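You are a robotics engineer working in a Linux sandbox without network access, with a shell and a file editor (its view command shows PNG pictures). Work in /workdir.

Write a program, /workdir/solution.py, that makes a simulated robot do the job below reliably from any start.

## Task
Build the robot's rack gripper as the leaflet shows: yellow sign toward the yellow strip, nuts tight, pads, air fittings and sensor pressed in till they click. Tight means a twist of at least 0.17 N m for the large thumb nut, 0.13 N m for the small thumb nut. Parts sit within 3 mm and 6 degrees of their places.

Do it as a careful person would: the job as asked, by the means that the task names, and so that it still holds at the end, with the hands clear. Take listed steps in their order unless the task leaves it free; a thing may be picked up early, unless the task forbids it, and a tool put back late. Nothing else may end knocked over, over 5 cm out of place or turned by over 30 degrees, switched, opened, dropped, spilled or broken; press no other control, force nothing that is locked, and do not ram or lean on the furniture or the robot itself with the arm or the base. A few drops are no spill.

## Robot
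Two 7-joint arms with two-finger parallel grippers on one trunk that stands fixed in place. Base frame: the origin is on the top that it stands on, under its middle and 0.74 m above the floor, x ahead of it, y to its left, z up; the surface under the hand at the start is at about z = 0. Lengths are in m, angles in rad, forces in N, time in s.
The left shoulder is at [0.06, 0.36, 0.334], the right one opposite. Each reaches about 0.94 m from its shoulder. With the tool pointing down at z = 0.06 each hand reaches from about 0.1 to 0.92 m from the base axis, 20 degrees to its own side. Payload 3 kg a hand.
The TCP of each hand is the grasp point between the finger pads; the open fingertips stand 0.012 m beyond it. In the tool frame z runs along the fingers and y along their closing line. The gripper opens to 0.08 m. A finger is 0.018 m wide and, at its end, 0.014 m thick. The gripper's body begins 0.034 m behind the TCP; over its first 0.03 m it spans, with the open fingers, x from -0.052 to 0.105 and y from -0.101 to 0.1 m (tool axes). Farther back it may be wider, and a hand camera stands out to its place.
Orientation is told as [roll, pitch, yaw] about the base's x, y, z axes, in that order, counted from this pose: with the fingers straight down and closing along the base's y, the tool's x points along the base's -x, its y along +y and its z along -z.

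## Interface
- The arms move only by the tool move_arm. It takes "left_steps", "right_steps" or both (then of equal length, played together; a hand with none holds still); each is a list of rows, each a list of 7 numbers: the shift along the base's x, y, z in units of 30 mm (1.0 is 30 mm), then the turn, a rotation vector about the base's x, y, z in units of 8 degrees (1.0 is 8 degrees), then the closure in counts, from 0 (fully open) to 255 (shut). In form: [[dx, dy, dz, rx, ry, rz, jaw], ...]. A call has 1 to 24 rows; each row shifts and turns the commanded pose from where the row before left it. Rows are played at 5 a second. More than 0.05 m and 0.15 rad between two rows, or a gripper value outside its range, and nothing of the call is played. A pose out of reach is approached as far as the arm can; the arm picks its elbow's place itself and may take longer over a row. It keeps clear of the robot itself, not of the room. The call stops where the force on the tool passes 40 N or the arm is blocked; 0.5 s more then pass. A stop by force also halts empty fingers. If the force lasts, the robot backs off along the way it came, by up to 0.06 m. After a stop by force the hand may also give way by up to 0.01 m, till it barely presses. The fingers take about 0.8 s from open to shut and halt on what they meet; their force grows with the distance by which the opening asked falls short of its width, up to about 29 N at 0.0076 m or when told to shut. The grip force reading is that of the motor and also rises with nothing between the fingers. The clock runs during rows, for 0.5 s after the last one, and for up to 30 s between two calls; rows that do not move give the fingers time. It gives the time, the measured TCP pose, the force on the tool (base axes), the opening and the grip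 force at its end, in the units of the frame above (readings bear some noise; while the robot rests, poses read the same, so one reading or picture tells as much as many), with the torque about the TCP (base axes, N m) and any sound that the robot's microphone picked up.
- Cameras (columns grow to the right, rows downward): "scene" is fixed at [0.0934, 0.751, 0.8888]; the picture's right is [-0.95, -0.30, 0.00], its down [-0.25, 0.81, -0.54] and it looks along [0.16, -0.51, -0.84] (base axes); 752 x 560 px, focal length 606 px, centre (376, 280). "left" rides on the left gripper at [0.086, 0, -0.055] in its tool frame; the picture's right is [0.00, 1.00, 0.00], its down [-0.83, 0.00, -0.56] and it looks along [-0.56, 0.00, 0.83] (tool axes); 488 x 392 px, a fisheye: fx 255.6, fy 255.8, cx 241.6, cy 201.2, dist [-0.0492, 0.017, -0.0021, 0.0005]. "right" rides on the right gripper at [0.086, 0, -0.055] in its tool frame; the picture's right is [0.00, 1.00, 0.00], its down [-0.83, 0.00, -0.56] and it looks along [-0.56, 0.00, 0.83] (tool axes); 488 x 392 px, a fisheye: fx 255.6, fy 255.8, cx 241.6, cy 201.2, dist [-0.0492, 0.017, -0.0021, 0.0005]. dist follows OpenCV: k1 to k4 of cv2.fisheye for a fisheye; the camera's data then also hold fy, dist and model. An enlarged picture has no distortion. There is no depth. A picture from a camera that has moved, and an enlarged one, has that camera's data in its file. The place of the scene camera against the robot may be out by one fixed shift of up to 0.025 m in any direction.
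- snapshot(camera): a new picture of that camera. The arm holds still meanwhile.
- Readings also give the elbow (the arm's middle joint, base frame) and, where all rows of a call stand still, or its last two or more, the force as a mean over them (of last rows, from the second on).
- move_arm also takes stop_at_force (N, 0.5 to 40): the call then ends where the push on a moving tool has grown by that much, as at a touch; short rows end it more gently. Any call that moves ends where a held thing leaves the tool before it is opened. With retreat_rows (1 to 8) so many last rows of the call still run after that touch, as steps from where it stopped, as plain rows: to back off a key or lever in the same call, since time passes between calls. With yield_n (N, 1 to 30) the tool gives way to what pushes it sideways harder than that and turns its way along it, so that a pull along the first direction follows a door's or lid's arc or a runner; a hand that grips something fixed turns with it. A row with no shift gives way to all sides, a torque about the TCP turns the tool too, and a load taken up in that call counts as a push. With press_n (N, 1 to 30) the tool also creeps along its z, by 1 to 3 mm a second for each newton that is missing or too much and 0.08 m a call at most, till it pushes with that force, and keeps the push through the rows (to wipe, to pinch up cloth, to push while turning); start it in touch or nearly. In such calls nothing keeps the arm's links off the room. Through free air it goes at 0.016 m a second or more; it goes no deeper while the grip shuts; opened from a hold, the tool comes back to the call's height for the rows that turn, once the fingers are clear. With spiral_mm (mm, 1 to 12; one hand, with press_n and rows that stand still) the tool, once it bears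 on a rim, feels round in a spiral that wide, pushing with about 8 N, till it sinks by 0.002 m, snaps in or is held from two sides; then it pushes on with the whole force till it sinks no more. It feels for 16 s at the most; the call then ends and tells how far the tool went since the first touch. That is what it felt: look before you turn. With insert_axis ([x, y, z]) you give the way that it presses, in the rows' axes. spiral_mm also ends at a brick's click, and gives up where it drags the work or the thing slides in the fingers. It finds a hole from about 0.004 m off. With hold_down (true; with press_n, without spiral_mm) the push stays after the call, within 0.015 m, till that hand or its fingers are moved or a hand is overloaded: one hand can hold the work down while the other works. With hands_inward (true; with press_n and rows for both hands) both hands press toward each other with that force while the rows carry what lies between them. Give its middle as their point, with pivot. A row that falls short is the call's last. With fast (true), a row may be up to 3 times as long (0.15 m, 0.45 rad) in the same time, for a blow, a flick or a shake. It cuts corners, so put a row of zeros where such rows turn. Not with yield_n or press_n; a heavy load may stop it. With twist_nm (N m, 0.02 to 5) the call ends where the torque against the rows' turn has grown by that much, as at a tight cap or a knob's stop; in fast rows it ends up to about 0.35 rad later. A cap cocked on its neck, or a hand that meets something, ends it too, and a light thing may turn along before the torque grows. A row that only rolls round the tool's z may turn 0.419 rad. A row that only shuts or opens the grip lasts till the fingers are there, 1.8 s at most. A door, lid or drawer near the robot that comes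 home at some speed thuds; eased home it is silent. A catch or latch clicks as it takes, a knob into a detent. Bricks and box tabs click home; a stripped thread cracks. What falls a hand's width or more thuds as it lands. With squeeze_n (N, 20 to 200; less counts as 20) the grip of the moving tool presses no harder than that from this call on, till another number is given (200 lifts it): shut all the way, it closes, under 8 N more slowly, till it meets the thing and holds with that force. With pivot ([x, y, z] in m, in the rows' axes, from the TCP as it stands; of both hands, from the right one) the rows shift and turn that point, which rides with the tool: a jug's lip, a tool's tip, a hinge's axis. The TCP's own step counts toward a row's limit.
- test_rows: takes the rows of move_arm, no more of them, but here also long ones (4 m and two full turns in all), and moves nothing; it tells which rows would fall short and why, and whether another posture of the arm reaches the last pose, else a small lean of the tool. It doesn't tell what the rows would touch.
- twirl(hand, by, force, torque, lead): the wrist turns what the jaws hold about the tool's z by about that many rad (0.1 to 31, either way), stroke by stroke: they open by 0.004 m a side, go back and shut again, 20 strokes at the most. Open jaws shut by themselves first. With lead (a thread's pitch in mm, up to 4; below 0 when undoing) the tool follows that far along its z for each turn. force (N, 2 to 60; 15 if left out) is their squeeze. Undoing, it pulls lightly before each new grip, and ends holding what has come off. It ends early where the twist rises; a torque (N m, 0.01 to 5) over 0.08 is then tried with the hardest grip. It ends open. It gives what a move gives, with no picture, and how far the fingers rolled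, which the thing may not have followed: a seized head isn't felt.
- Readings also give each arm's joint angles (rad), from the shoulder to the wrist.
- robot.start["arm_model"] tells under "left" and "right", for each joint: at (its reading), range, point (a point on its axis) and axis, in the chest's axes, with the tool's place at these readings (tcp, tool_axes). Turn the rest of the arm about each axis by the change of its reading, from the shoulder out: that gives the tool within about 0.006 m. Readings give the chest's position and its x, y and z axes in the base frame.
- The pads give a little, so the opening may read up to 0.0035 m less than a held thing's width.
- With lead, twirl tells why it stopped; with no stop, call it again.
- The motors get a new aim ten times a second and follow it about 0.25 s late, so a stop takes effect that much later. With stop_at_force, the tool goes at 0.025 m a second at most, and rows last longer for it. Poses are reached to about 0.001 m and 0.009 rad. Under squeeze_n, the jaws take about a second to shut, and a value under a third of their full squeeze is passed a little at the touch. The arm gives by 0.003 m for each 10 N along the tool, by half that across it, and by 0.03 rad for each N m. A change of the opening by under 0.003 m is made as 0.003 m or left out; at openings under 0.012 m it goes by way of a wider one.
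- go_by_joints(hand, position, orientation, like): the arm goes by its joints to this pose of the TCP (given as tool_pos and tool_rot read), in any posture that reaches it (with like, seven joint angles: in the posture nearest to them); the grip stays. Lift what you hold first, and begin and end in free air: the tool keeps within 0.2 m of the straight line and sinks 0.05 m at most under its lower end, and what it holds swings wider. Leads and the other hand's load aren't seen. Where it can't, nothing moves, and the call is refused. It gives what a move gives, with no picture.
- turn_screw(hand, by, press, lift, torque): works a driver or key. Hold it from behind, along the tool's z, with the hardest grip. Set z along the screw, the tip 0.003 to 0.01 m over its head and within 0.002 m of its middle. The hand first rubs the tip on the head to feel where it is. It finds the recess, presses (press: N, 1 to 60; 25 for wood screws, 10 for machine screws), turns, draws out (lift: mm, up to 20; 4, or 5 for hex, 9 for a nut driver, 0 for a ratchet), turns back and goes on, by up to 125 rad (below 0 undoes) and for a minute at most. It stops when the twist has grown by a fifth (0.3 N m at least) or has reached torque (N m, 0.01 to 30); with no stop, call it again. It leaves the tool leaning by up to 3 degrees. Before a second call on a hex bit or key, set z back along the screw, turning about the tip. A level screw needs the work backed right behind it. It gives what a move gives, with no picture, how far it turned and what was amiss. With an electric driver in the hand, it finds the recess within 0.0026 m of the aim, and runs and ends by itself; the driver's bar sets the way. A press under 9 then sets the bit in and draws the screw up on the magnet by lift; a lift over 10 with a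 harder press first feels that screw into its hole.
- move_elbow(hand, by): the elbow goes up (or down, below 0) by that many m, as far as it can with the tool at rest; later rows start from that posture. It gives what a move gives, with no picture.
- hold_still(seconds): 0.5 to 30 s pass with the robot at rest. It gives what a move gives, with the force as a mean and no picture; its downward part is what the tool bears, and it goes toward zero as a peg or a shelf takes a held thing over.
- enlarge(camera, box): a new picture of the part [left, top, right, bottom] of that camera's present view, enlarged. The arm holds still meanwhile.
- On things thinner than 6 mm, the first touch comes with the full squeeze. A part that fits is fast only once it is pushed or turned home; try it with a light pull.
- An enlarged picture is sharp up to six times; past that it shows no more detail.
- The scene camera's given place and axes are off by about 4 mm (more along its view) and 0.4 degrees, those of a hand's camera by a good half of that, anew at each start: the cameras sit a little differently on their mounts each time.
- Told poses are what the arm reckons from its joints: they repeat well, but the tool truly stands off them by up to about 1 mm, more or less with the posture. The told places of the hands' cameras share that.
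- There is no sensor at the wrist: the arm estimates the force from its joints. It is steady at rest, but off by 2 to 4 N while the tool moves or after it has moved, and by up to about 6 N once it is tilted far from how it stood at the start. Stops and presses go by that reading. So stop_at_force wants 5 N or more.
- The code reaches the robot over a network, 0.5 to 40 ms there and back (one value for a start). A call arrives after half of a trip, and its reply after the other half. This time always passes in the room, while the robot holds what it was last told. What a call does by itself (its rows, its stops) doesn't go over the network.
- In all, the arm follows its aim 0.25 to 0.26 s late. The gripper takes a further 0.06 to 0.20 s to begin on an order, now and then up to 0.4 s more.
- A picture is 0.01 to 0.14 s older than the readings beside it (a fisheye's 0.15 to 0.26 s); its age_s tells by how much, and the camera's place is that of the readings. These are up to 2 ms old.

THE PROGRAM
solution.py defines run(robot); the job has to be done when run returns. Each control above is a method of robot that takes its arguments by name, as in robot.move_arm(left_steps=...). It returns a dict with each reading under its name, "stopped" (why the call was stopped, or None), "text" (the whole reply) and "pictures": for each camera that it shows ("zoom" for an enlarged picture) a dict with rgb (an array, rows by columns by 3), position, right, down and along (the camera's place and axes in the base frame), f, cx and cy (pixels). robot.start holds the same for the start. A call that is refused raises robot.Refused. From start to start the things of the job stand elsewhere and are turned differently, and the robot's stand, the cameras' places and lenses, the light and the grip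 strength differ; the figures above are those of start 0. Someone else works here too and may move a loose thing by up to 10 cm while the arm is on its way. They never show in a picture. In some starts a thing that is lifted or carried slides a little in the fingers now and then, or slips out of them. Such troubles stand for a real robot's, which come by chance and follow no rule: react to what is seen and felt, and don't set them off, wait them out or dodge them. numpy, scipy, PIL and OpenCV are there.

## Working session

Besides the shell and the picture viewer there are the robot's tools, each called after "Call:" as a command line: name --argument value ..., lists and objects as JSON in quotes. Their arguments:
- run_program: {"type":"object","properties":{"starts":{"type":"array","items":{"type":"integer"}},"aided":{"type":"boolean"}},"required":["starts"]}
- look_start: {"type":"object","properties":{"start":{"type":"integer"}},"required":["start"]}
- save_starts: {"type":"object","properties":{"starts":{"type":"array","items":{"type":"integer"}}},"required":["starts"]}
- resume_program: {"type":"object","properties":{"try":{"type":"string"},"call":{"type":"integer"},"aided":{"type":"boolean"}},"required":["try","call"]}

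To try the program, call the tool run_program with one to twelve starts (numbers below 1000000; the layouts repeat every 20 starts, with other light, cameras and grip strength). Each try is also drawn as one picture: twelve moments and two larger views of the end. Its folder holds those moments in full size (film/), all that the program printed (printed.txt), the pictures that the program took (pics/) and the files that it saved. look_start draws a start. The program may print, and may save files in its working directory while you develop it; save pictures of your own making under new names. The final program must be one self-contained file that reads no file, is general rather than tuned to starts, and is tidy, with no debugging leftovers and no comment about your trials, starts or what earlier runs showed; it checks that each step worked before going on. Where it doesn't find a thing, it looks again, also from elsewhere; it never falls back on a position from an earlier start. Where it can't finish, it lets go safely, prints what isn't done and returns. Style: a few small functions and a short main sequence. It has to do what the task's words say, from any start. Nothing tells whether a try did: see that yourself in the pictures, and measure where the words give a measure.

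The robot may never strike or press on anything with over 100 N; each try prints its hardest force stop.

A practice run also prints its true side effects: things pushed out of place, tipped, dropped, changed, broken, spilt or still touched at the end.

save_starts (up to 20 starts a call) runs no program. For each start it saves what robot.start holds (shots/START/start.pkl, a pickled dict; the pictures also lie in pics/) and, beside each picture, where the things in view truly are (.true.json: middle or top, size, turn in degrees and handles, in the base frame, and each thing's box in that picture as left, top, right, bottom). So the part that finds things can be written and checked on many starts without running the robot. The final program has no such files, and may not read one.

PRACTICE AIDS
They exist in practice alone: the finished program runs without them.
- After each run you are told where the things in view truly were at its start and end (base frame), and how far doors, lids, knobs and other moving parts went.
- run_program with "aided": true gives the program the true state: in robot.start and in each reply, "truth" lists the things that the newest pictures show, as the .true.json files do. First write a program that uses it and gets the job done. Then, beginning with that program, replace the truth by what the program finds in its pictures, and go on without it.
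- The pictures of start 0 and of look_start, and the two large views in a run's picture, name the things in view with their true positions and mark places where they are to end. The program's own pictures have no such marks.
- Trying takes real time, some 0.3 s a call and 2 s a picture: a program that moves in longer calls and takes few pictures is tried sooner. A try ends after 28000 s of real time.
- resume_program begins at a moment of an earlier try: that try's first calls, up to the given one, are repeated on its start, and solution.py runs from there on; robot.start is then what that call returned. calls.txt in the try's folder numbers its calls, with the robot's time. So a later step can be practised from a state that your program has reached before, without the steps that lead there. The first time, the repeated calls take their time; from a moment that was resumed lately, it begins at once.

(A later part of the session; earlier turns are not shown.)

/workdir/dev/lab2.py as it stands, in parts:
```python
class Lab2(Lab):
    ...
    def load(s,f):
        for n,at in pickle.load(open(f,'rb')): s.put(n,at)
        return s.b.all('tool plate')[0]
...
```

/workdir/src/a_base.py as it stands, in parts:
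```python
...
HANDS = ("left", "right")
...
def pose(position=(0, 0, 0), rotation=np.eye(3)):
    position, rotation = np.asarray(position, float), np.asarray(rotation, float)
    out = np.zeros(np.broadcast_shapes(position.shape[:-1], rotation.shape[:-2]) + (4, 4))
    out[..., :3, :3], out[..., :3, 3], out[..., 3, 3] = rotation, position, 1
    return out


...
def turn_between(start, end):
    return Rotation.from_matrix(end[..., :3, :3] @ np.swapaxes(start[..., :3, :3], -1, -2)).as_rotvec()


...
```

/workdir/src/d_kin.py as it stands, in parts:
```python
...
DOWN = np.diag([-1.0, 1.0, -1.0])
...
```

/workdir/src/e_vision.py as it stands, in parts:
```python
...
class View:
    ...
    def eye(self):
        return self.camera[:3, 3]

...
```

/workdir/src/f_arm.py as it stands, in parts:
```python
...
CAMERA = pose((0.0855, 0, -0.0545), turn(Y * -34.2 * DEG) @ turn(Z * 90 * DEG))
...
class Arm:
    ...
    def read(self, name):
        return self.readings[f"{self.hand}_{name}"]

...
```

```bash
cd /workdir && cat src/h_bench.py src/j_plan.py dev/const.py dev/lab.py dev/lab2.py dev/x6.py
```

```text
# ---------------------------------------------------------------- both arms among the things

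FRAME_POSTS = [Thing(Kind("robot", Shape([("white", lathe([(radius, 0), (radius, 420)], at))], spacing=10)), np.eye(4))
               for radius, at in ((38, (0, 0)), (80, (60, 360)), (80, (60, -360)))]


class Bench:
    def __init__(self, robot):
        readings = dict(robot.start)
        self.arms = [Arm(robot, hand, readings) for hand in HANDS]
        self.things, self.busy, self.reliefs = [], None, {}

    def all(self, name):
        return [thing for thing in self.things if thing.kind.name == name]

    def relief(self, *without):
        things = [thing for thing in self.things + FRAME_POSTS if thing not in (*without, *(arm.held for arm in self.arms))]
        key = b"".join(thing.at.tobytes() for thing in things)
        self.reliefs[key] = self.reliefs.pop(key, None) or Relief(things)
        self.reliefs = dict(list(self.reliefs.items())[-4:])
        return self.reliefs[key]

    def park(self, arm):
        self.travel(arm, pose((0.25, 0.68 * arm.side, 0.42), lean(45 * DEG * arm.side)), 0.3)

    def use(self, arm):
        """Takes the other arm out of this one's way."""
        other = self.arms[arm is self.arms[0]]
        if self.busy is not arm:
            self.park(other)
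        self.busy = arm

    def is_clear(self, arm, path):
        """Whether the hand and its load keep off everything on the way, the straight ways up and down aside."""
        path = [at for leg in zip([arm.tool] + path, path) if norm((leg[1] - leg[0])[:2]).max() > 1e-6
                for at in [leg[0]] + between(*leg, 12 * MM)]
        return not path or self.relief().room(carry(np.array(path), arm.outline()), 7).min() > 7 * MM

    def travel(self, arm, goal, lowest=0.0, then=()):
        """Goes to a pose in free air, as low as is safe, in a posture that also reaches the poses that are to follow."""
        for other_way in (False, True):
            paths = (arm.arc(goal, height, other_way) for height in np.arange(lowest, 0.45, 0.02))
            path = next((path for path in paths if self.is_clear(arm, path)), None)
            if path and IN_REACH in arm.test([*path, *then]):
                break
        else:
            path = self.change_posture(arm, goal, then)
        if arm.move(*path)["stopped"]:
            raise Trouble(f"the {arm.hand} arm was stopped on its way: {arm.readings['stopped']}")

    def change_posture(self, arm, goal, then):
        """Goes by the joints, high over everything, to above a goal; gives the rest of the way."""
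        above = shifted(goal, Z * max(0, 0.4 - goal[2, 3]))
        above = above if arm.strain(above) < np.inf else pose(above[:3, 3], lean(yaw_and_tilt(goal)[0]))
        joints = arm.kinematics.easiest([goal, *then][-1])[1]
        if joints is None:
            raise Trouble(f"the {arm.hand} arm does not reach its goal")
        arm.move(shifted(arm.tool, Z * max(0, 0.4 - arm.tool[2, 3])))
        arm.jump(above, joints)
        path = [pose(above[:3, 3] - 0.1 * Z, goal[:3, :3]), goal] if goal[2, 3] < 0.3 else [goal]
        if not self.is_clear(arm, path) or IN_REACH not in arm.test([*path, *then]):
            raise Trouble(f"the {arm.hand} arm finds no way to its goal")
        return path


# ---------------------------------------------------------------- choosing a grip

HAND_CORNERS = HAND_POINTS[ConvexHull(HAND_POINTS).vertices][::2]
Move = namedtuple("Move", "cost thing arm grip width opening goal")


def tilt_of(tools):
    return np.arccos(np.clip(-tools[..., 2, 2], -1, 1))


def roughly_clear(relief, tools, widths):
    tips = grid((-9 * MM, 9 * MM), SIDES, [12 * MM]) * (1 + Y * (np.reshape(widths, (-1, 1, 1)) / 2 + 8 * MM - 1))
    return (relief.room(carry(tools, tips), 1) > 0.6 * MM) & (relief.room(carry(tools, HAND_CORNERS), 4) > 2 * MM)


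@lru_cache(maxsize=None)
def fouls(kind, index):
    """Whether a grip touches its part with more than the pads."""
    grip, width = kind.grips[0][index], kind.grips[1][index]
    for points, gap in ((jaw_points(width + 1.6 * MM), 0), (HAND_POINTS, 3 * MM)):
        points = carry(grip, points)
        points = points[norm(points - kind.shape.middle) < kind.shape.radius + gap]
        if len(points) and kind.shape.distance(points).min() < gap:
            return True
    return False


def tightness(relief, tool, width):
    """What it costs to have the open hand at a pose (inf: no room), and how far it may be open there."""
    for cost, spare, margin in ((0, 16, 4), (0.2, 10, 4), (0.5, 10, 1), (0.7, 16, 1), (1.0, 6, 1)):
        opening = max(width + spare * MM, 13 * MM)
        if relief.admits(tool, opening, margin):
            return cost, opening
    return np.inf, None


def candidates(bench, thing, stances, steepest):
    """Grips that may do, the most promising first: the cost so far, the grip's number and its goals."""
    grips, widths, flaws = thing.kind.grips
    picks = thing.at @ grips
    usable = np.nonzero((tilt_of(picks) < 62 * DEG) & (abs(picks[:, 2, 1]) < 0.6))[0]
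    usable = usable[roughly_clear(bench.relief(), picks[usable], widths[usable] + 2 * MM)]
    costs = flaws[usable] + tilt_of(picks[usable]) ** 2 + 3 * abs(picks[usable, 2, 1])
    found = []
    for extra, goals in stances:
        places = goals[0] @ grips[usable]
        fine = (tilt_of(places) < steepest) & (abs(places[:, 2, 1]) < 0.2)
        fine[fine] = carry(places[fine], HAND_CORNERS)[..., 2].min(-1) > 2 * MM
        found += [(cost, index, goals) for cost, index in zip((costs + extra + tilt_of(places) ** 2)[fine], usable[fine])]
    return sorted(found, key=lambda option: option[0])


def plan_move(bench, thing, stances, steepest=62 * DEG, wanted=lambda move: True):
    """The easiest way to take a thing to a goal, or None. stances: a cost and goals that differ by yaw and shift only."""
    here, rest, best = bench.relief(), bench.relief(thing), []
    for cost, index, goals in candidates(bench, thing, stances, steepest)[:6000]:
        limit = best[3].cost if len(best) > 3 else np.inf
        if cost > limit:
            break
        grip, width = thing.kind.grips[0][index], thing.kind.grips[1][index]
        pick, places = thing.at @ grip, goals @ grip
        arms = [(arm.strain(pick) + 0.3 * (arm is not bench.busy), arm) for arm in bench.arms]
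        if cost + min(strain for strain, _ in arms) >= limit or not rest.admits(pick, width):
            continue
        cramp, opening = tightness(here, pick, width)
        if cost + cramp >= limit or fouls(thing.kind, index):
            continue
        ways = [(cost + cramp + strain + arm.strain(places[number]), arm, number)
                for number in np.nonzero(roughly_clear(rest, places, width))[0]
                for strain, arm in arms if cost + cramp + strain < limit]
        moves = [Move(total + tightness(rest, places[number], width)[0], thing, arm, grip, width, opening, goals[number])
                 for total, arm, number in sorted(ways, key=lambda way: way[0])[:12] if total < limit]
        best = sorted(best + [move for move in moves if move.cost < limit], key=lambda move: move.cost)[:12]
    return next((move for move in best if wanted(move)), None)

ARM_MODEL={'left': {'at': [0.14416, 0.07435, 0.08116, 2.00608, -0.00716, 1.06186, 0.22916], 'range': [[-2.86234, 2.86234], [-1.72788, 1.72788], [-2.86234, 2.86234], [0.10472, 3.03687], [-2.86234, 2.86234], [-0.57596, 3.12414], [-3.64774, 2.07694]], 'point': [[0.06, 0.36, 0.0], [0.06, 0.36, 0.0], [0.0832, 0.3566, 0.3152], [0.1634, 0.3382, 0.3091], [0.5293, 0.2538, 0.1939], [0.5293, 0.2538, 0.1939], [0.6149, 0.2339, 0.0868]], 'axis': [[0.0, 0.0, -1.0], [0.1436, 0.9896, 0.0], [-0.0735, 0.0107, -0.9972], [0.2232, 0.9748, -0.006], [-0.8504, 0.1977, 0.4875], [0.2265, 0.974, 0.0002], [0.0003, -0.0003, 1.0]], 'slides': [False, False, False, False, False, False, False], 'tcp': [0.6149, 0.2339, -0.0132], 'tool_axes': [[-1.0, -0.0006, 0.0003], [-0.0006, 1.0, 0.0003], [-0.0003, 0.0003, -1.0]]}, 'right': {'at': [0.20665, -0.03299, 0.07645, 2.19039, 0.00349, 0.98419, 0.281], 'range': [[-2.86234, 2.86234], [-1.72788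, 1.72788], [-2.86234, 2.86234], [0.10472, 3.03687], [-2.86234, 2.86234], [-0.57596, 3.12414], [-3.64774, 2.07694]], 'point': [[0.06, -0.36, 0.0], [0.06, -0.36, 0.0], [0.0498, -0.3621, 0.3159], [0.129, -0.3391, 0.3186], [0.48, -0.2374, 0.1747], [0.48, -0.2374, 0.1747], [0.5645, -0.2129, 0.0677]], 'axis': [[0.0, 0.0, 1.0], [-0.2053, 0.9787, 0.0], [-0.0323, -0.0068, 0.9995], [-0.2794, 0.9602, -0.0025], [0.8, 0.2313, -0.5536], [-0.2775, 0.9607, 0.0004], [-0.0002, 0.0003, -1.0]], 'slides': [False, False, False, False, False, False, False], 'tcp': [0.5645, -0.2129, -0.0323], 'tool_axes': [[-1.0, -0.0002, 0.0002], [-0.0002, 1.0, 0.0003], [-0.0002, 0.0003, -1.0]]}}
LENS={'f': 255.6, 'cx': 241.6, 'cy': 201.2, 'dist': [-0.0492, 0.017, -0.0021, 0.0005]}

import pickle
np.set_printoptions(precision=2,suppress=True,linewidth=170)
def show(at): return f"{at[:3,3]*1000} rpy {Rotation.from_matrix(at[:3,:3]).as_euler('xyz',degrees=True)}"
class Lab:
    def __init__(s,robot,corr=None):
        s.robot=robot; robot.start.setdefault('arm_model',ARM_MODEL); robot.start['pictures']={h:LENS for h in HANDS}
        s.readings=dict(robot.start); s.L,s.R=[Arm(robot,h,s.readings) for h in HANDS]; s.n=0; s.log=[]
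        for a in (s.L,s.R):
            a.jaw=int(round(255*(1-min(a.gap/OPEN,1)))) if a.read('grip_force')<5 else 255
            if corr: a.mount=pose(np.array(corr[a.hand][:3])*MM,turn(np.array(corr[a.hand][3:])*DEG))@CAMERA
    def truth(s,name): return [t for t in s.robot.start['truth'] if t['name']==name]
    def say(s,tag,a,r=None):
        r=r or s.readings
        extra=[l for l in r['text'].split('\n') if not l.startswith(('left_','right_','time_s','chest','left joints','right joints'))]
        print(f"[{tag}] t={s.readings['time_s']} {a.hand} {a.tool[:3,3]*1000} F={a.read('force')} T={a.read('wrist_torque')} gap={a.gap*1000:.1f} gf={a.read('grip_force')} stop={(r['stopped'] or '')[:70]}",[e for e in extra if not e.startswith(('stop'))])
    def go(s,a,G,high=0.22):
        A=a.tool
        path=[A,shifted(A,Z*max(0,high-A[2,3])),shifted(G,Z*max(0,high-G[2,3])),G] if high else [A,G]
        rows=a.rows([p for l in zip(path,path[1:]) for p in between(*l)])
        big=[]
        for p,q in zip(path,path[1:]): big.append([*map(float,(q-p)[:3,3]/.03),*map(float,turn_between(p,q)/(8*DEG)),a.jaw])
        t=s.robot.test_rows(**{a.hand+'_steps':big})['text']
        if 'every row' in t: r=a.play(rows)
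        else:
            print('  (jump)',t[:150]); a.move(path[1]); s.jump(a,path[2] if high else G); r=a.move(G)
        if r['stopped']: s.say('go',a,r)
    def jump(s,a,G):
        K=a.kinematics; q=K.postures(G); u,e,w,T=K.skeleton(q)
        i=np.argmax(np.minimum(K.slack(q),0.3)+e[:,2]-0.05*abs(q[:,2])-0.05*abs(q[:,4])); a.jump(G,q[i])
    def park(s,a): s.go(a,pose((0.25,0.68 if a is s.L else -0.68,0.40),lean(60*DEG if a is s.L else -60*DEG)),0.3)
    def viewpose(s,P,yaw,tilt,dist): R=lean(yaw*DEG,tilt*DEG); return pose(np.array(P)-R@(CAMERA[:3,3]+dist*CAMERA[:3,2]),R)
    def pic(s,a,P,span,items=()):
        v=a.picture(np.array(P),span); s.log.append((v.__dict__|dict(screens=[]),a.tool,a.gap)); return v
    def draw(s,v,items,tag=''):
        im=np.clip(v.image[:,:,::-1]*1.2,0,255).astype(np.uint8).copy()
        for shape,at in items:
            for p in v.project(visible_edges(shape,at,v)[0])[0]: cv2.circle(im,tuple(np.round(p*16).astype(int)),8,(255,0,255),-1,cv2.LINE_AA,4)
        cv2.imwrite(f'd{s.n:03d}_{tag}.png',im); s.n+=1
    def calibrate(s,a,plate,views):
        vs,ts=[],[]
        for yaw,tilt in views:
            s.go(a,s.viewpose(carry(plate,PLATE.middle),yaw,tilt,0.25),0); vs.append(s.pic(a,carry(plate,PLATE.middle),0.25)); ts.append(a.tool)
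        plate=a.calibrate(vs,ts,plate); C=a.mount@inverse(CAMERA)
        print(a.hand,'C',(C[:3,3]*1000).tolist(),(Rotation.from_matrix(C[:3,:3]).as_rotvec()/DEG).tolist(),'plate',show(plate))
        for v,t in zip(vs,ts):
            v.camera=t@C@inverse(t)@v.camera; print('   resid',show(inverse(plate)@fit(PLATE,plate,[v],1.5*MM)))
        return plate
    def locate(s,a,shape,at,views,span=0.08,doubt=None,tag='',reach=3*MM,dist=0.15):
        vs=[]
        for yaw,tilt in views:
            s.go(a,s.viewpose(carry(at,shape.middle),yaw,tilt,dist),0); vs.append(s.pic(a,carry(at,shape.middle),span))
        ats=at if isinstance(at,list) else [at]
        at=fit(shape,at,vs,reach,doubt)
        print(tag,'at',show(at),[np.round(edge_support(shape,at,v),3).tolist() for v in vs])
        for v in vs: s.draw(v,[(shape,at)],tag)
        return at
    def inhand(s,a,shape,rel,span=0.07,tag='held'):
        at=a.tool@rel; v=s.pic(a,carry(at,shape.middle),span); new=fit(shape,at,[v],2*MM,[1.0*MM]*3+[0.1]*3)
        print(tag,'moved in hand (tool axes)',a.tool[:3,:3].T@(carry(new,shape.middle)-carry(at,shape.middle))*1000,a.tool[:3,:3].T@turn_between(at,new)/DEG,np.round(edge_support(shape,new,v),3))
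        s.draw(v,[(shape,new)],tag); return inverse(a.tool)@new
    def save(s): pickle.dump(s.log,open('log.pkl','wb'))

class Lab2(Lab):
    def __init__(s,robot,state=None,corr=None):
        super().__init__(robot,corr); s.b=Bench(robot); 
        for a,o in zip(s.b.arms,(s.L,s.R)): a.jaw,a.mount=o.jaw,o.mount
        s.L,s.R=s.b.arms; s.readings=s.L.readings
    def up(s,n,x,y,z,yaw):
        k=KINDS[n]; t=Thing(k,flat(x*MM,y*MM,z*MM,yaw*DEG)); s.b.things.append(t); return t
    def put(s,n,at): t=Thing(KINDS[n],np.array(at)); s.b.things.append(t); return t
    def hover(s,a,tool,least=0.03): return shifted(tool,Z*max(least,0.010-s.b.relief().room(carry(tool,a.outline()),7)))
    def settle(s,a,G,point=(0,0,0),tol=0.3,tries=8):
        es=[]
        for _ in range(tries):
            e=(carry(a.tool,point)-carry(G,point))*1000; w=norm(turn_between(a.tool,G)); es.append(f'{e}/{w*1000:.0f}')
            if norm(e[:2])<tol and abs(e[2])<1 and w<0.012: break
            a.move(between(a.tool,G,1)[0] if len(es)==1 else pose((a.tool+0.6*(G-a.tool))[:3,3],turn(0.6*turn_between(a.tool,G))@a.tool[:3,:3]))
        print('   settle',' '.join(es))
    def pick(s,m,span=0.08,doubt=[1.5*MM]*3+[0.03]*3):
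        a,t,b=m.arm,m.thing,s.b; b.use(a); a.grip(m.opening); G=t.at@m.grip
        f=lambda T:(np.round(yaw_and_tilt(T)[0]/DEG),np.round(yaw_and_tilt(T)[1]/DEG),T[:3,3]*1000)
        print('PICK',t.kind.name,a.hand,round(m.cost,2),f(G),f(m.goal@m.grip))
        b.travel(a,s.hover(a,G),then=[G]); v=s.pic(a,t.middle,span); new=fit(t.shape,t.at,[v],3*MM,doubt)
        print('  refit',(carry(new,t.shape.middle)-t.middle)*1000,turn_between(t.at,new)/DEG,np.round(edge_support(t.shape,new,v),3)); t.at=new; s.draw(v,[(t.shape,new)],'pre')
        G=t.at@m.grip; a.move(shifted(G,Z*0.012)); r=a.move(G,stop_at_force=10); s.settle(a,G,tol=0.6); s.say('at',a,r)
        r=a.grip(0); s.say('grip',a,r); a.held=t; a.hold=inverse(a.tool)@t.at
        a.hold=shifted(a.hold,-Y*(a.hold@m.grip)[1,3]); 
        r=a.move(s.hover(a,a.tool,0.05),step=15*MM); s.say('lift',a,r)
        a.hold=s.inhand(a,t.shape,a.hold,span)
    def present(s,m,rise,span=0.09,base=None,off=(0,0,0)):
        a,t,b=m.arm,m.thing,s.b; G=m.goal@inverse(a.hold); G0=shifted(G,Z*rise)
        b.travel(a,s.hover(a,G0,0.005),then=[G]); a.move(shifted(G0,Z*0.003))
        a.hold=s.inhand(a,t.shape,a.hold,span); goal=m.goal
        if base is not None:
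            v=s.pic(a,goal[:3,3],0.12); v.screens.append((t.shape,a.tool@a.hold,MM)); new=fit(base.shape,base.at,[v],2*MM,[MM,MM,0.3*MM,.001,.001,.004])
            goal=new@inverse(base.at)@goal; print('  target moved',(goal-m.goal)[:3,3]*1000); s.draw(v,[(base.shape,new)],'base')
        if len(t.kind.twins)==ROUND:
            now=a.tool@a.hold; goal=pose(goal[:3,3],aligning(now[:3,2],goal[:3,2])@now[:3,:3])
        G=shifted(goal@inverse(a.hold),np.array(off)*MM); s.settle(a,shifted(G,Z*(rise+0.001)),a.hold[:3,3]); s.say('over',a); s.goal=goal
        return G
    def where(s,a,tag=''): print('   part vs goal',tag,(a.tool@a.hold-s.goal)[:3,3]*1000,turn_between(s.goal,a.tool@a.hold)/DEG)
    def release(s,m,at=None):
        a,t=m.arm,m.thing; r=a.grip(max(m.width+0.008,0.013)); s.say('open',a,r); t.at=m.goal if at is None else at; a.held=None
        a.move(s.hover(a,a.tool,0.04))
    def check(s,m,span=0.09):
        a,t=m.arm,m.thing; v=s.pic(a,t.middle,span); new=fit(t.shape,t.at,[v],3*MM,[.0005,.0005,.004,.05,.05,.05]); s.draw(v,[(t.shape,new)],'done')
        print('  ends',(new-t.at)[:3,3]*1000,turn_between(t.at,new)/DEG,np.round(edge_support(t.shape,new,v),3))
    def lying(s,a,n,c,z):
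        k=KINDS[n]; c=np.array([*c,z])*MM; s.b.use(a); s.b.travel(a,s.viewpose(c,0,20,0.17),0.1); v=s.pic(a,c,0.08)
        cands=[pose(c,turn(Z*y*DEG)@turn(X*90*DEG))@pose(-k.shape.middle) for y in range(0,360,15)]
        cands=[fit(k.shape,at,[v],2*MM,[.002,.002,.0003,.01,.01,.2]) for at in cands]
        at=max(cands,key=lambda at:edge_support(k.shape,at,v)[1]); s.draw(v,[(k.shape,at)],'lying'); print(n,repr(at.round(5).tolist())); return s.put(n,at)
    def dump(s,name='state.pkl'): pickle.dump([(t.kind.name,t.at) for t in s.b.things],open(name,'wb'))
    def load(s,f):
        for n,at in pickle.load(open(f,'rb')): s.put(n,at)
        return s.b.all('tool plate')[0]
    def start0(s):
        P=s.up('tool plate',383.2,194.8,-0.4,-83.4); s.up('finger parts board',352,-40,0,-90); s.up('gripper leaflet',643,116,0,-91); s.up('gripper body board',335,450,0,-107)
        s.up('adapter plate',400,431,18,-107); s.up('gripper body',299,533,11,-117); s.up('gripper finger',386,27,11,116); s.up('gripper finger',406,-30,11,-159)
        s.up('large thumb nut',223,-42,0,0); s.up('large thumb nut',216,4,0,0); s.up('small thumb nut',290,-175,0,0); s.up('small thumb nut',220,-176,0,0)
        s.put('rack sensor',P.at@flat(.046,-.047,.0253)); return P
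CORR={'left':[0.669,0.442,2.080,-0.068,0.144,-0.077],'right':[0.095,0.355,-0.892,0.158,-0.112,0.019]}

def run(robot):
    b=Lab2(robot); L,R=b.L,b.R; P=b.start0(); A=b.b.all; b.b.things.pop(); b.up('rack sensor',444,-100,15,0)
    b.put('finger pad',[[-0.86278, 0.00336, 0.50558, 0.38419], [0.50558, 0.00284, 0.86277, -0.11448], [0.00146, 0.99999, -0.00415, 0.01731], [0.0, 0.0, 0.0, 1.0]])
    b.put('finger pad',[[0.99971, 8e-05, -0.02419, 0.43517], [-0.02419, -9e-05, -0.99971, -0.13404], [-8e-05, 1.0, -9e-05, 0.0173], [0.0, 0.0, 0.0, 1.0]])
    b.put('red air fitting',[[-0.2026, -0.00266, -0.97926, 0.35083], [-0.97926, 0.00055, 0.2026, -0.11791], [-0.0, 1.0, -0.00272, 0.01782], [0.0, 0.0, 0.0, 1.0]])
    b.put('green air fitting',[[0.0597,0.49466,-0.86703,0.4367],[-0.0648,-0.86483,-0.49786,-0.21779],[-0.99611,0.08591,-0.01958,0.00678],[0,0,0,1]])
    b.b.use(L); P.at=b.calibrate(L,P.at,[(0,34),(40,0),(-45,0),(-120,10)]); R.strain=lambda *a,**k:np.inf
    b.b.things.remove(A('small thumb nut')[0])
    def lower(m,T):
        a=m.arm
        r=a.move(shifted(T,-Z*0.002),step=1.5*MM,stop_at_force=9); b.say('down',a,r); a.stay(2); b.where(a)
        if (a.tool-T)[2,3]>0.003:
            pass
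            r=a.move(shifted(a.tool,Z*((T-a.tool)[2,3]-0.002)),step=1.5*MM,stop_at_force=9); b.say('down',a,r); b.where(a)
    def tr(a,name): return [(t['centre'],t['yaw']) for t in robot.snapshot(camera=a.hand)['truth'] if name in t['name'] and t['centre'][2]>0.025]
    def nut(name,goal,twins,rise,base,half,pitch,width):
        t=A(name)[0]; g=t.kind.grips; keep=(norm(g[0][:,:2,3])<1e-4)&(g[0][:,2,2]<-0.9999)&(abs(g[0][:,2,3]-t.shape.corners[:,2].max()-0.003)<0.0016)&(abs(g[0][:,1,0])<1e-3)
        t.kind.grips=[c[keep] for c in g]; fouls.cache_clear(); print('grips',keep.sum())
        m=plan_move(b.b,t,[(0,goal@t.kind.twins[twins])],2*DEG); a=m.arm; b.pick(m)
        T=b.present(m,rise,base=base); b.where(a)
        r=a.move(shifted(T,Z*0.002),step=1.2*MM,stop_at_force=6); b.say('down',a,r); a.stay(2); b.where(a); print(tr(a,name))
        mid=pose(b.goal[:3,3]+Z*(a.tool[2,3]-b.goal[2,3]),lean(yaw_and_tilt(a.tool)[0]))
        at=lambda ang,dz=0:pose(mid[:3,3]-Z*dz,turn(Z*ang*DEG)@mid[:3,:3])
        spin=lambda ang,n:[[0,0,0,0,0,ang/n/8,a.jaw]]*n
        r=a.play(spin(-half,7),press_n=4,twist_nm=0.2); b.say('turn',a,r); total=half
        for k in range(40):
            z=pitch*MM*total/360
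            a.jaw=int(255*(1-(width+.006)/.08)); rows=spin(0,2)+a.rows([at(0,z)]+between(at(0,z),at(half,z))[1::2]+[at(half,z)]); rows=spin(0,2)+a.rows(between(a.tool,at(half,z))); a.jaw=255; a.play(rows+spin(0,3)); F0=a.read('wrist_torque')[2]; y0=yaw_and_tilt(a.tool)[0]
            r=a.play(spin(-2*half,int(np.ceil(2*half/20))),twist_nm=0.3); done=wrap(y0-yaw_and_tilt(a.tool)[0])/DEG; total+=done
            b.say(f'stroke {k} {done:.0f} {total:.0f} T0={F0}',a,r)
            if k%6==5: print(tr(a,name))
            if r['stopped']: break
        print(tr(a,name))
        for k in range(16):
            if k%8==0:
                a.grip(width+0.006); a.move(at(0,z),at(half,z)); a.grip(0); b.say('regrip',a); print(tr(a,name))
            r=a.play(spin(-3,1)+spin(0,1)); b.say(f'tighten {yaw_and_tilt(a.tool)[0]/DEG:.1f}',a,r)
            if 'heard' in r: break
        a.grip(width+0.006); a.move(at(0,z),at(half,z)); y0=yaw_and_tilt(a.tool)[0]
        r=a.call('twirl',hand=a.hand,by=0.6,force=30,torque=0.3,lead=pitch); b.say(f'twirl {wrap(y0-yaw_and_tilt(a.tool)[0])/DEG}',a,r); a.jaw=int(255*(1-a.gap/.08))
        print(tr(a,name),tr(a,'plate'),tr(a,'body'))
        b.release(m); b.check(m)
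    for name,z,rise in (('adapter plate',.0243,.029),('gripper body',.0323,.021)):
        t=A(name)[0]; m=plan_move(b.b,t,[(0,P.at@flat(0,0,z)@t.kind.twins)],2*DEG); a=m.arm; b.pick(m,0.18,[2*MM,2*MM,MM,.003,.003,.03])
        lower(m,b.present(m,rise,0.18)); b.release(m); b.check(m,0.18)
    nut('large thumb nut',P.at@flat(.058,0,.0383),[0,12],0.015,None,75,1.0,0.0244)
    B=A('gripper body')[0]; t=A('gripper finger')[0]
    m=plan_move(b.b,t,[(0,B.at@flat(0,.035,.040)@t.kind.twins)]); b.pick(m); lower(m,b.present(m,0.021,base=B)); b.release(m); b.check(m)
    nut('small thumb nut',B.at@flat(0,.020,.048),[6,18],0.013,B,38,0.8,0.0192)
    F=t; t=A('finger pad')[1]
    m=plan_move(b.b,t,[(0,F.at@flat(0,.020,.030)@t.kind.twins)]); a=m.arm; b.pick(m); T=b.present(m,0.019,base=F)
    r=a.move(shifted(T,-Z*0.003),step=1.2*MM,stop_at_force=7); b.say('down',a,r); a.stay(2); b.where(a)
    r=a.stay(3,press_n=28,spiral_mm=3,insert_axis=[0,0,-1]); b.say('spiral',a,r); b.where(a)
    b.release(m); b.check(m); print(tr(a,'pad'),tr(a,'finger'))
    b.dump(); b.save()
```

```bash
cd /workdir && ls runs/ && ls runs/013_start0 | head -50 && cat dev/load.py dev/build.sh dev/last.sh dev/mt.py && ls runs/013_start0/pics | head -20 && cat runs/013_start0/pics/$(ls runs/013_start0/pics | grep json | head -1) && head -20 runs/013_start0/calls.txt
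```

```text
002_start1
003_start12
004_start12
005_start12
006_start4
007_start0
008_start0
009_start0
010_start0
011_start0
012_start0
013_start0
calls.txt
d000_pre.png
d001_held.png
d002_held.png
d003_done.png
d004_pre.png
d005_held.png
d006_held.png
d007_done.png
d008_pre.png
d009_held.png
d010_held.png
d011_done.png
d012_pre.png
d013_held.png
d014_held.png
d015_base.png
d016_done.png
d017_pre.png
d018_held.png
film
film.png
pics
printed.txt
solution.py
import glob,pickle,json,sys
exec(''.join(open(f).read() for f in sorted(glob.glob('/workdir/src/*.py'))))
np.set_printoptions(precision=2,suppress=True,linewidth=170)
#!/bin/sh
# build.sh [extra files...] : src/*.py (or $SRC) + extras -> solution.py
cd /workdir
cat ${SRC:-src/*.py} "$@" > solution.py && python3 -m py_compile solution.py && wc -l solution.py
#!/bin/sh
# last.sh [cols] [scale]: montage of the newest run's d*.png
cd /workdir; d=$(ls -d runs/* | tail -1); echo $d; tail -1 $d/calls.txt
python3 dev/mt.py dev/a.png ${1:-4} ${2:-0.8} $d/d0*.png
import sys,cv2,numpy as np
# mt.py out cols scale files...
out,cols,sc=sys.argv[1],int(sys.argv[2]),float(sys.argv[3])
ims=[cv2.imread(f) for f in sys.argv[4:]]
ims=[cv2.resize(i,None,fx=sc,fy=sc,interpolation=cv2.INTER_AREA if sc<1 else cv2.INTER_CUBIC) for i in ims]
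h=max(i.shape[0] for i in ims); w=max(i.shape[1] for i in ims)
rows=(len(ims)+cols-1)//cols
M=np.zeros((h*rows,w*cols,3),np.uint8)
for k,i in enumerate(ims):
    M[k//cols*h:k//cols*h+i.shape[0],k%cols*w:k%cols*w+i.shape[1]]=i
    cv2.putText(M,sys.argv[4+k].split('/')[-1][:-4],(k%cols*w+3,k//cols*h+14),0,0.45,(255,0,255),1)
cv2.imwrite(out,M)
000_left.json
000_left.png
000_right.json
000_right.png
000_scene.json
000_scene.png
006_zoom.json
006_zoom.png
009_zoom.json
009_zoom.png
013_zoom.json
013_zoom.png
016_zoom.json
016_zoom.png
021_zoom.json
021_zoom.png
028_zoom.json
028_zoom.png
033_zoom.json
033_zoom.png
{"position": [0.5296, 0.2333, 0.3758], "right": [-0.0012, 1.0, -0.0002], "down": [0.8272, 0.0011, 0.5619], "along": [0.5619, 0.0004, -0.8272], "f": 255.6, "cx": 241.6, "cy": 201.2, "fy": 255.8, "dist": [-0.0492, 0.017, -0.0021, 0.0005], "model": "fisheye", "age_s": 0.187}1 0.3 s test_rows
2 5.1 s move_arm
3 5.1 s test_rows
4 6.8 s move_arm
5 6.8 s enlarge
6 6.9 s test_rows
7 8.8 s move_arm
8 8.8 s enlarge
9 8.9 s test_rows
10 11.6 s move_arm
11 11.7 s enlarge
12 11.7 s test_rows
13 14.2 s move_arm
14 14.2 s enlarge
15 16.6 s move_arm
16 16.7 s test_rows
17 19.0 s move_arm
18 19.0 s enlarge
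19 20.4 s move_arm
20 22.0 s move_arm
```

```bash
cd /workdir && export OPENBLAS_NUM_THREADS=1 && cat > dev/c1.py <<'EOF'
exec(open('dev/load.py').read())
import os
for r in sorted(glob.glob('runs/*')):
    f=r+'/log.pkl'
    if not os.path.exists(f): continue
    L=pickle.load(open(f,'rb')); print(r,len(L),type(L[0]), [type(x) for x in L[0]] if isinstance(L[0],tuple) else list(L[0].keys()))
EOF
python3 dev/c1.py; cat dev/x1.py dev/x2.py | head -60
```

```text
runs/004_start12 24 <class 'dict'> ['tag', 'cam', 'pic', 'r', 'truth']
runs/005_start12 10 <class 'dict'> ['tag', 'cam', 'pic', 'r', 'truth']
runs/006_start4 73 <class 'dict'> ['tag', 'cam', 'pic', 'r', 'truth', 'P']
runs/007_start0 14 <class 'tuple'> [<class 'dict'>, <class 'numpy.ndarray'>, <class 'float'>]
runs/008_start0 4 <class 'tuple'> [<class 'dict'>, <class 'numpy.ndarray'>, <class 'float'>]
runs/009_start0 9 <class 'tuple'> [<class 'dict'>, <class 'numpy.ndarray'>, <class 'float'>]
runs/010_start0 14 <class 'tuple'> [<class 'dict'>, <class 'numpy.ndarray'>, <class 'float'>]

def run(robot):
    b=Lab(robot); L,R=b.L,b.R
    t=b.truth('tool plate')[0]; plate=flat(*t['centre'][:2],0,t['yaw']*DEG)@flat(0,0.003)
    b.park(R); b.go(L,b.viewpose(plate[:3,3],0,34,0.3))
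    pl=b.calibrate(L,plate,[(0,34),(40,0),(-45,0),(-120,10)])
    b.park(L); b.go(R,b.viewpose(plate[:3,3],0,34,0.3))
    plate=b.calibrate(R,plate,[(0,34),(-10,0),(70,0),(160,10)])
    t=b.truth('rack sensor')[0]; at=flat(*t['centre'][:2],0.015)
    b.go(R,b.viewpose(at[:3,3],0,0,0.22))
    at=b.locate(R,SENSOR,at,[(60,0),(-20,0)],doubt=[.005]*3+[.02]*3,tag='sensor')
    G=pose(carry(at,(0,0,0.050)),lean(0))
    b.go(R,shifted(G,Z*0.05),0); R.grip(0.03); R.move(shifted(G,Z*0.01)); R.move(G); R.settle(G); b.say('at',R)
    r=R.grip(0); b.say('grip',R,r); print(r['text']); rel=inverse(R.tool)@at
    r=R.move(shifted(G,Z*0.015),step=4*MM); b.say('lift',R,r)
    r=R.move(shifted(G,Z*0.08)); b.say('lift',R,r)
    rel=b.inhand(R,SENSOR,rel,0.09)
    goal=plate@flat(0.046,-0.047,0.0343)
    G=pose((0,0,0),lean(40*DEG)); G=pose((0,0,0),aligning((G@rel)[:3,2],Z))@G; G=shifted(G,goal[:3,3]-(G@rel)[:3,3])
    b.go(R,shifted(G,Z*0.01),0.16); R.settle(shifted(G,Z*0.003),rel[:3,3]); b.say('over',R)
    rel=b.inhand(R,SENSOR,rel,0.09); print('tip in plate',show(inverse(plate)@R.tool@rel))
    r=R.stay(3); b.say('rest',R,r)
    for k in range(9):
        r=R.play([[0,0,-2/30,0,0,0,R.jaw]]+[[0,0,0,0,0,0,R.jaw]]*2); b.say('down',R,r); print('   tip',carry(inverse(plate)@R.tool,rel[:3,3])*1000,r.get('right_mean force'))
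        if r['stopped'] or abs(R.read('force')[2])>28: break
    rel=b.inhand(R,SENSOR,rel,0.09); print('tip in plate',show(inverse(plate)@R.tool@rel))
    r=R.grip(0.03); b.say('open',R,r); R.move(shifted(R.tool,Z*0.08))
    at=b.locate(R,SENSOR,plate@flat(0.046,-0.047,0.0253),[(60,0)],doubt=[.001,.001,.005]+[.02]*3,tag='sensor',dist=0.2); print(show(inverse(plate)@at))
    b.save()

CORR={'left':[0.669,0.442,2.080,-0.068,0.144,-0.077],'right':[0.095,0.355,-0.892,0.158,-0.112,0.019]}
def run(robot):
    b=Lab(robot,CORR); L,R=b.L,b.R
    plate=flat(.3831,.1949,-.0009,-83.48*DEG)
    b.say('start',R)
    for k in range(6):
        r=R.play([[0,0,-1/30,0,0,0,R.jaw]]+[[0,0,0,0,0,0,R.jaw]]*2); b.say('down',R,r)
        if r['stopped'] or abs(R.read('force')[2])>33 or 'click' in r['text']: break
    print(r['text'][-400:])
    r=R.grip(0.03); b.say('open',R,r); R.move(shifted(R.tool,Z*0.08))
    at=b.locate(R,SENSOR,plate@flat(0.046,-0.047,0.0253),[(60,0)],doubt=[.001,.001,.005]+[.02]*3,tag='sensor',dist=0.2); print(show(inverse(plate)@at))
    # green fitting
    c=np.array([0.421,-0.226,0.007]); b.go(R,b.viewpose(c,0,20,0.17)); v=b.pic(R,c,0.08)
    cands=[pose(c,turn(Z*y*DEG)@turn(Y*90*DEG))@pose(-GREEN_FITTING.middle) for y in range(0,360,15)]
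    cands=[fit(GREEN_FITTING,a,[v],2*MM,[.002,.002,.0005,.03,.03,.2]) for a in cands]
    at=max(cands,key=lambda a:edge_support(GREEN_FITTING,a,v)[1]); ax=at[:3,2]; print('axis',ax)
    yaw=heading(ax)/DEG
    at=b.locate(R,GREEN_FITTING,at,[(0,10),(70,0)],tag='green',reach=1.5*MM); ax=at[:3,2]; print('axis',ax,repr(at.tolist()))
    b.save()
```

```bash
cd /workdir && export OPENBLAS_NUM_THREADS=1 && cat > dev/c1.py <<'EOF'
exec(open('dev/load.py').read())
np.set_printoptions(precision=2,suppress=True,linewidth=200)
for r in ['004_start12','005_start12','006_start4']:
    L=pickle.load(open(f'runs/{r}/log.pkl','rb'))
    print(r,L[0]['r'].keys() if r.startswith('004') else '', {k:v for k,v in L[0]['pic'].items() if k!='rgb'})
    for hand in HANDS:
        T,C=[],[]
        for e in L:
            if e['cam']!=hand: continue
            p=e['pic']; rd=e['r']
            if hand+'_tool_pos' not in rd: continue
            T.append(pose(rd[hand+'_tool_pos'],Rotation.from_euler('xyz',rd[hand+'_tool_rot']).as_matrix()@DOWN))
            C.append(pose(p['position'],np.array([p['right'],p['down'],p['along']]).T))
        if len(T)<4: continue
        T,C=np.array(T),np.array(C)
        _,i=np.unique(T.round(4).reshape(len(T),-1),axis=0,return_index=True); T,C=T[np.sort(i)],C[np.sort(i)]
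        n=len(T); R=T[:,:3,:3]
        # position: C = T + R m + b
        A=np.concatenate([R,np.tile(np.eye(3),(n,1,1))],2).reshape(-1,6); y=(C[:,:3,3]-T[:,:3,3]).ravel()
        s=np.linalg.lstsq(A,y,rcond=None)[0]; res=(y-A@s).reshape(-1,3)
        s1=np.linalg.lstsq(A[:,:3],y,rcond=None)[0]; res1=(y-A[:,:3]@s1).reshape(-1,3)
        print(hand,n,'pos',s*1000,'rms',res.std(0)*1000,'mount only',s1*1000,res1.std(0)*1000)
        y=turn_between(T@CAMERA,C).ravel()
        s=np.linalg.lstsq(A,y,rcond=None)[0]; rr=(y-A@s).reshape(-1,3)
        s1=np.linalg.lstsq(A[:,:3],y,rcond=None)[0]; rr1=(y-A[:,:3]@s1).reshape(-1,3)
        print('   rot mrad',s*1000,'rms',rr.std(0)*1000,'mount only',s1*1000,rr1.std(0)*1000)
        if r.startswith('006'):
            for k in range(min(n,14)): print('     ',T[k,:3,3]*1000,res[k]*1000,rr[k]*1000)
print(L[0]['r']['text'])
EOF
python3 dev/c1.py
```

```text
004_start12 dict_keys(['stopped', 'text', 'time_s', 'left_tool_pos', 'left_tool_rot', 'left_force', 'left_wrist_torque', 'left_finger_gap', 'left_grip_force', 'left_joint angles', 'left_elbow', 'right_tool_pos', 'right_tool_rot', 'right_force', 'right_wrist_torque', 'right_finger_gap', 'right_grip_force', 'right_joint angles', 'right_elbow', "left joints allow a turn about the tool's z of", 'chest position', 'chest axes', 'truth']) {'position': array([0.23, 0.2 , 0.22]), 'right': array([-0.,  1.,  0.]), 'down': array([0.83, 0.  , 0.56]), 'along': array([ 0.56,  0.  , -0.83]), 'f': 255.6, 'cx': 241.6, 'cy': 201.2, 'fy': 255.8, 'dist': array([-0.05,  0.02, -0.  ,  0.  ]), 'model': 'fisheye', 'age_s': 0.246}
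left 7 pos [ 85.63   0.09 -53.71  -0.35  -0.24   1.1 ] rms [0.12 0.14 0.24] mount only [ 85.99  -0.05 -54.77] [0.14 0.27 0.24]
   rot mrad [ 0.82 -0.45 -3.75 -1.59 -1.67 -4.07] rms [0.39 0.56 0.48] mount only [ 1.6  -1.48  0.43] [0.88 0.99 0.51]
right 12 pos [ 75.79  -8.33 -42.16  -9.91   8.    11.97] rms [0.15 0.21 0.15] mount only [ 85.69  -0.33 -54.14] [0.15 0.21 0.18]
   rot mrad [ 22.25 -14.78 -42.1   20.9   13.22 -41.82] rms [0.59 0.38 0.63] mount only [ 1.39 -1.57 -0.25] [0.57 0.44 0.65]
005_start12  {'position': array([ 0.36, -0.2 ,  0.28]), 'right': array([-1., -0., -0.]), 'down': array([-0.,  0.,  1.]), 'along': array([-0.,  1., -0.]), 'f': 255.6, 'cx': 241.6, 'cy': 201.2, 'fy': 255.8, 'dist': array([-0.05,  0.02, -0.  ,  0.  ]), 'model': 'fisheye', 'age_s': 0.243}
right 3 pos [  95.43 -104.83   82.04 -105.11 -107.64   84.44] rms [0.04 0.02 0.01] mount only [ 86.2    0.19 -54.53] [0.09 0.05 0.05]
   rot mrad [  -0.64 -844.47   -0.3  -845.18   -1.99   -1.8 ] rms [0.   0.38 0.25] mount only [ 0.76  0.71 -1.41] [0.   0.13 0.67]
006_start4  {'position': array([0.2 , 0.19, 0.23]), 'right': array([-0.,  1., -0.]), 'down': array([0.83, 0.  , 0.56]), 'along': array([ 0.56,  0.  , -0.83]), 'f': 594.4, 'cx': 245.1, 'cy': 242.1, 'age_s': 0.16}
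left 19 pos [ 85.61   0.01 -54.37  -0.22   0.56   0.71] rms [0.14 0.24 0.27] mount only [ 85.62  -0.06 -55.06] [0.24 0.25 0.27]
   rot mrad [ 0.3   0.18 -0.47 -1.68 -1.2  -1.14] rms [0.82 0.89 0.75] mount only [0.09 0.13 0.68] [0.85 0.95 0.76]
      [280.9 190.9 169.9] [ 0.22  0.07 -0.22] [-1.02 -0.61 -0.32]
      [330.8 239.6 169.8] [ 0.08  0.55 -0.62] [-0.69  1.21  0.1 ]
      [329.6 142.  170.1] [-0.11  0.08  0.09] [ 0.29  0.83 -0.07]
      [328.7 191.4 178.1] [ 0.36 -0.28 -0.37] [ 0.45  0.25 -0.93]
      [262.  259.6 142.7] [-0.07 -0.3  -0.04] [-0.08  0.42  0.11]
      [369.9 190.7 172.1] [ 0.01 -0.14 -0.19] [ 0.57 -2.19  0.53]
      [304.1 191.2 136. ] [ 0.16 -0.17  0.29] [1.09 0.46 0.89]
      [330.4 136.3 125.1] [-0.2  -0.33  0.11] [-1.85 -0.09 -1.04]
      [329.6 246.7 125.4] [ 0.11  0.01 -0.11] [0.18 0.3  0.93]
      [358.  191.7 155.5] [-0.2  -0.05  0.02] [-0.05 -1.11 -0.87]
      [315.6 535.  184.2] [-0.02  0.09 -0.21] [0.77 0.25 0.62]
      [266.6 610.  172.9] [-0.01  0.07 -0.32] [0.02 0.44 1.26]
      [341.8 459.6 148.5] [-0.09 -0.13  0.07] [-1.22  0.01 -0.71]
      [335.4 602.8 157.6] [0.09 0.24 0.26] [ 0.75 -0.41 -0.97]
right 4 pos [ 85.5   -0.16 -54.8   -0.22   0.27  -0.89] rms [0.08 0.08 0.11] mount only [ 85.58  -0.17 -53.94] [0.15 0.12 0.11]
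   rot mrad [-0.53 -0.38 -2.27 -1.14 -0.79 -2.28] rms [0.67 0.25 0.6 ] mount only [-0.34 -0.35 -0.07] [0.77 0.24 0.62]
      [297.9 -40.8 179.6] [-0.1  -0.05 -0.01] [-0.82 -0.24  0.69]
      [ 376.9 -139.6  157.4] [ 0.09  0.1  -0.14] [0.56 0.41 0.48]
      [360.   62.  157.3] [0.07 0.05 0.16] [ 0.74 -0.05 -0.75]
      [393.7 -40.4 188.1] [-0.06 -0.1  -0.  ] [-0.48 -0.12 -0.42]
time_s: 7.6
left_tool_pos: [0.2809, 0.1909, 0.1699]
left_tool_rot: [0.002, 0.004, 0.005]
left_force: [0.2, -3.4, 1.9]
left_wrist_torque: [0.52, -0.03, 0.0]
left_finger_gap: 0.0799
left_grip_force: 0.1
left_joint angles: [-0.026, -0.749, 0.923, 3.032, 0.838, 0.822, 0.098]
left_elbow: [-0.117, 0.2891, 0.5991]
right_tool_pos: [0.3508, -0.4505, 0.3307]
right_tool_rot: [0.0, 0.0, 0.0]
right_force: [-0.6, -0.7, -0.9]
right_wrist_torque: [-0.01, 0.01, -0.04]
right_finger_gap: 0.0799
right_grip_force: 0.0
right_joint angles: [-0.094, -0.812, -0.19, 2.773, -0.148, 1.175, -0.168]
right_elbow: [-0.1139, -0.3588, 0.61]
left joints allow a turn about the tool's z of: [3.665, -2.269]
chest position: [-0.0, -0.0, 0.334]
chest axes: [[1.0, 0.0, 0.0], [0.0, 1.0, 0.0], [0.0, 0.0, 1.0]]
```

```bash
cd /workdir && ls shots/0 shots/0/pics && python3 dev/mt.py dev/a.png 4 1.0 $(for i in 0 1 2 3 4 5 6 7 8 9 10 11; do ls shots/$i/pics/*right*.png; done)
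```

```text
shots/0:
pics
start.pkl

shots/0/pics:
000_left.json
000_left.png
000_left.true.json
000_right.json
000_right.png
000_right.true.json
000_scene.json
000_scene.png
000_scene.true.json
```

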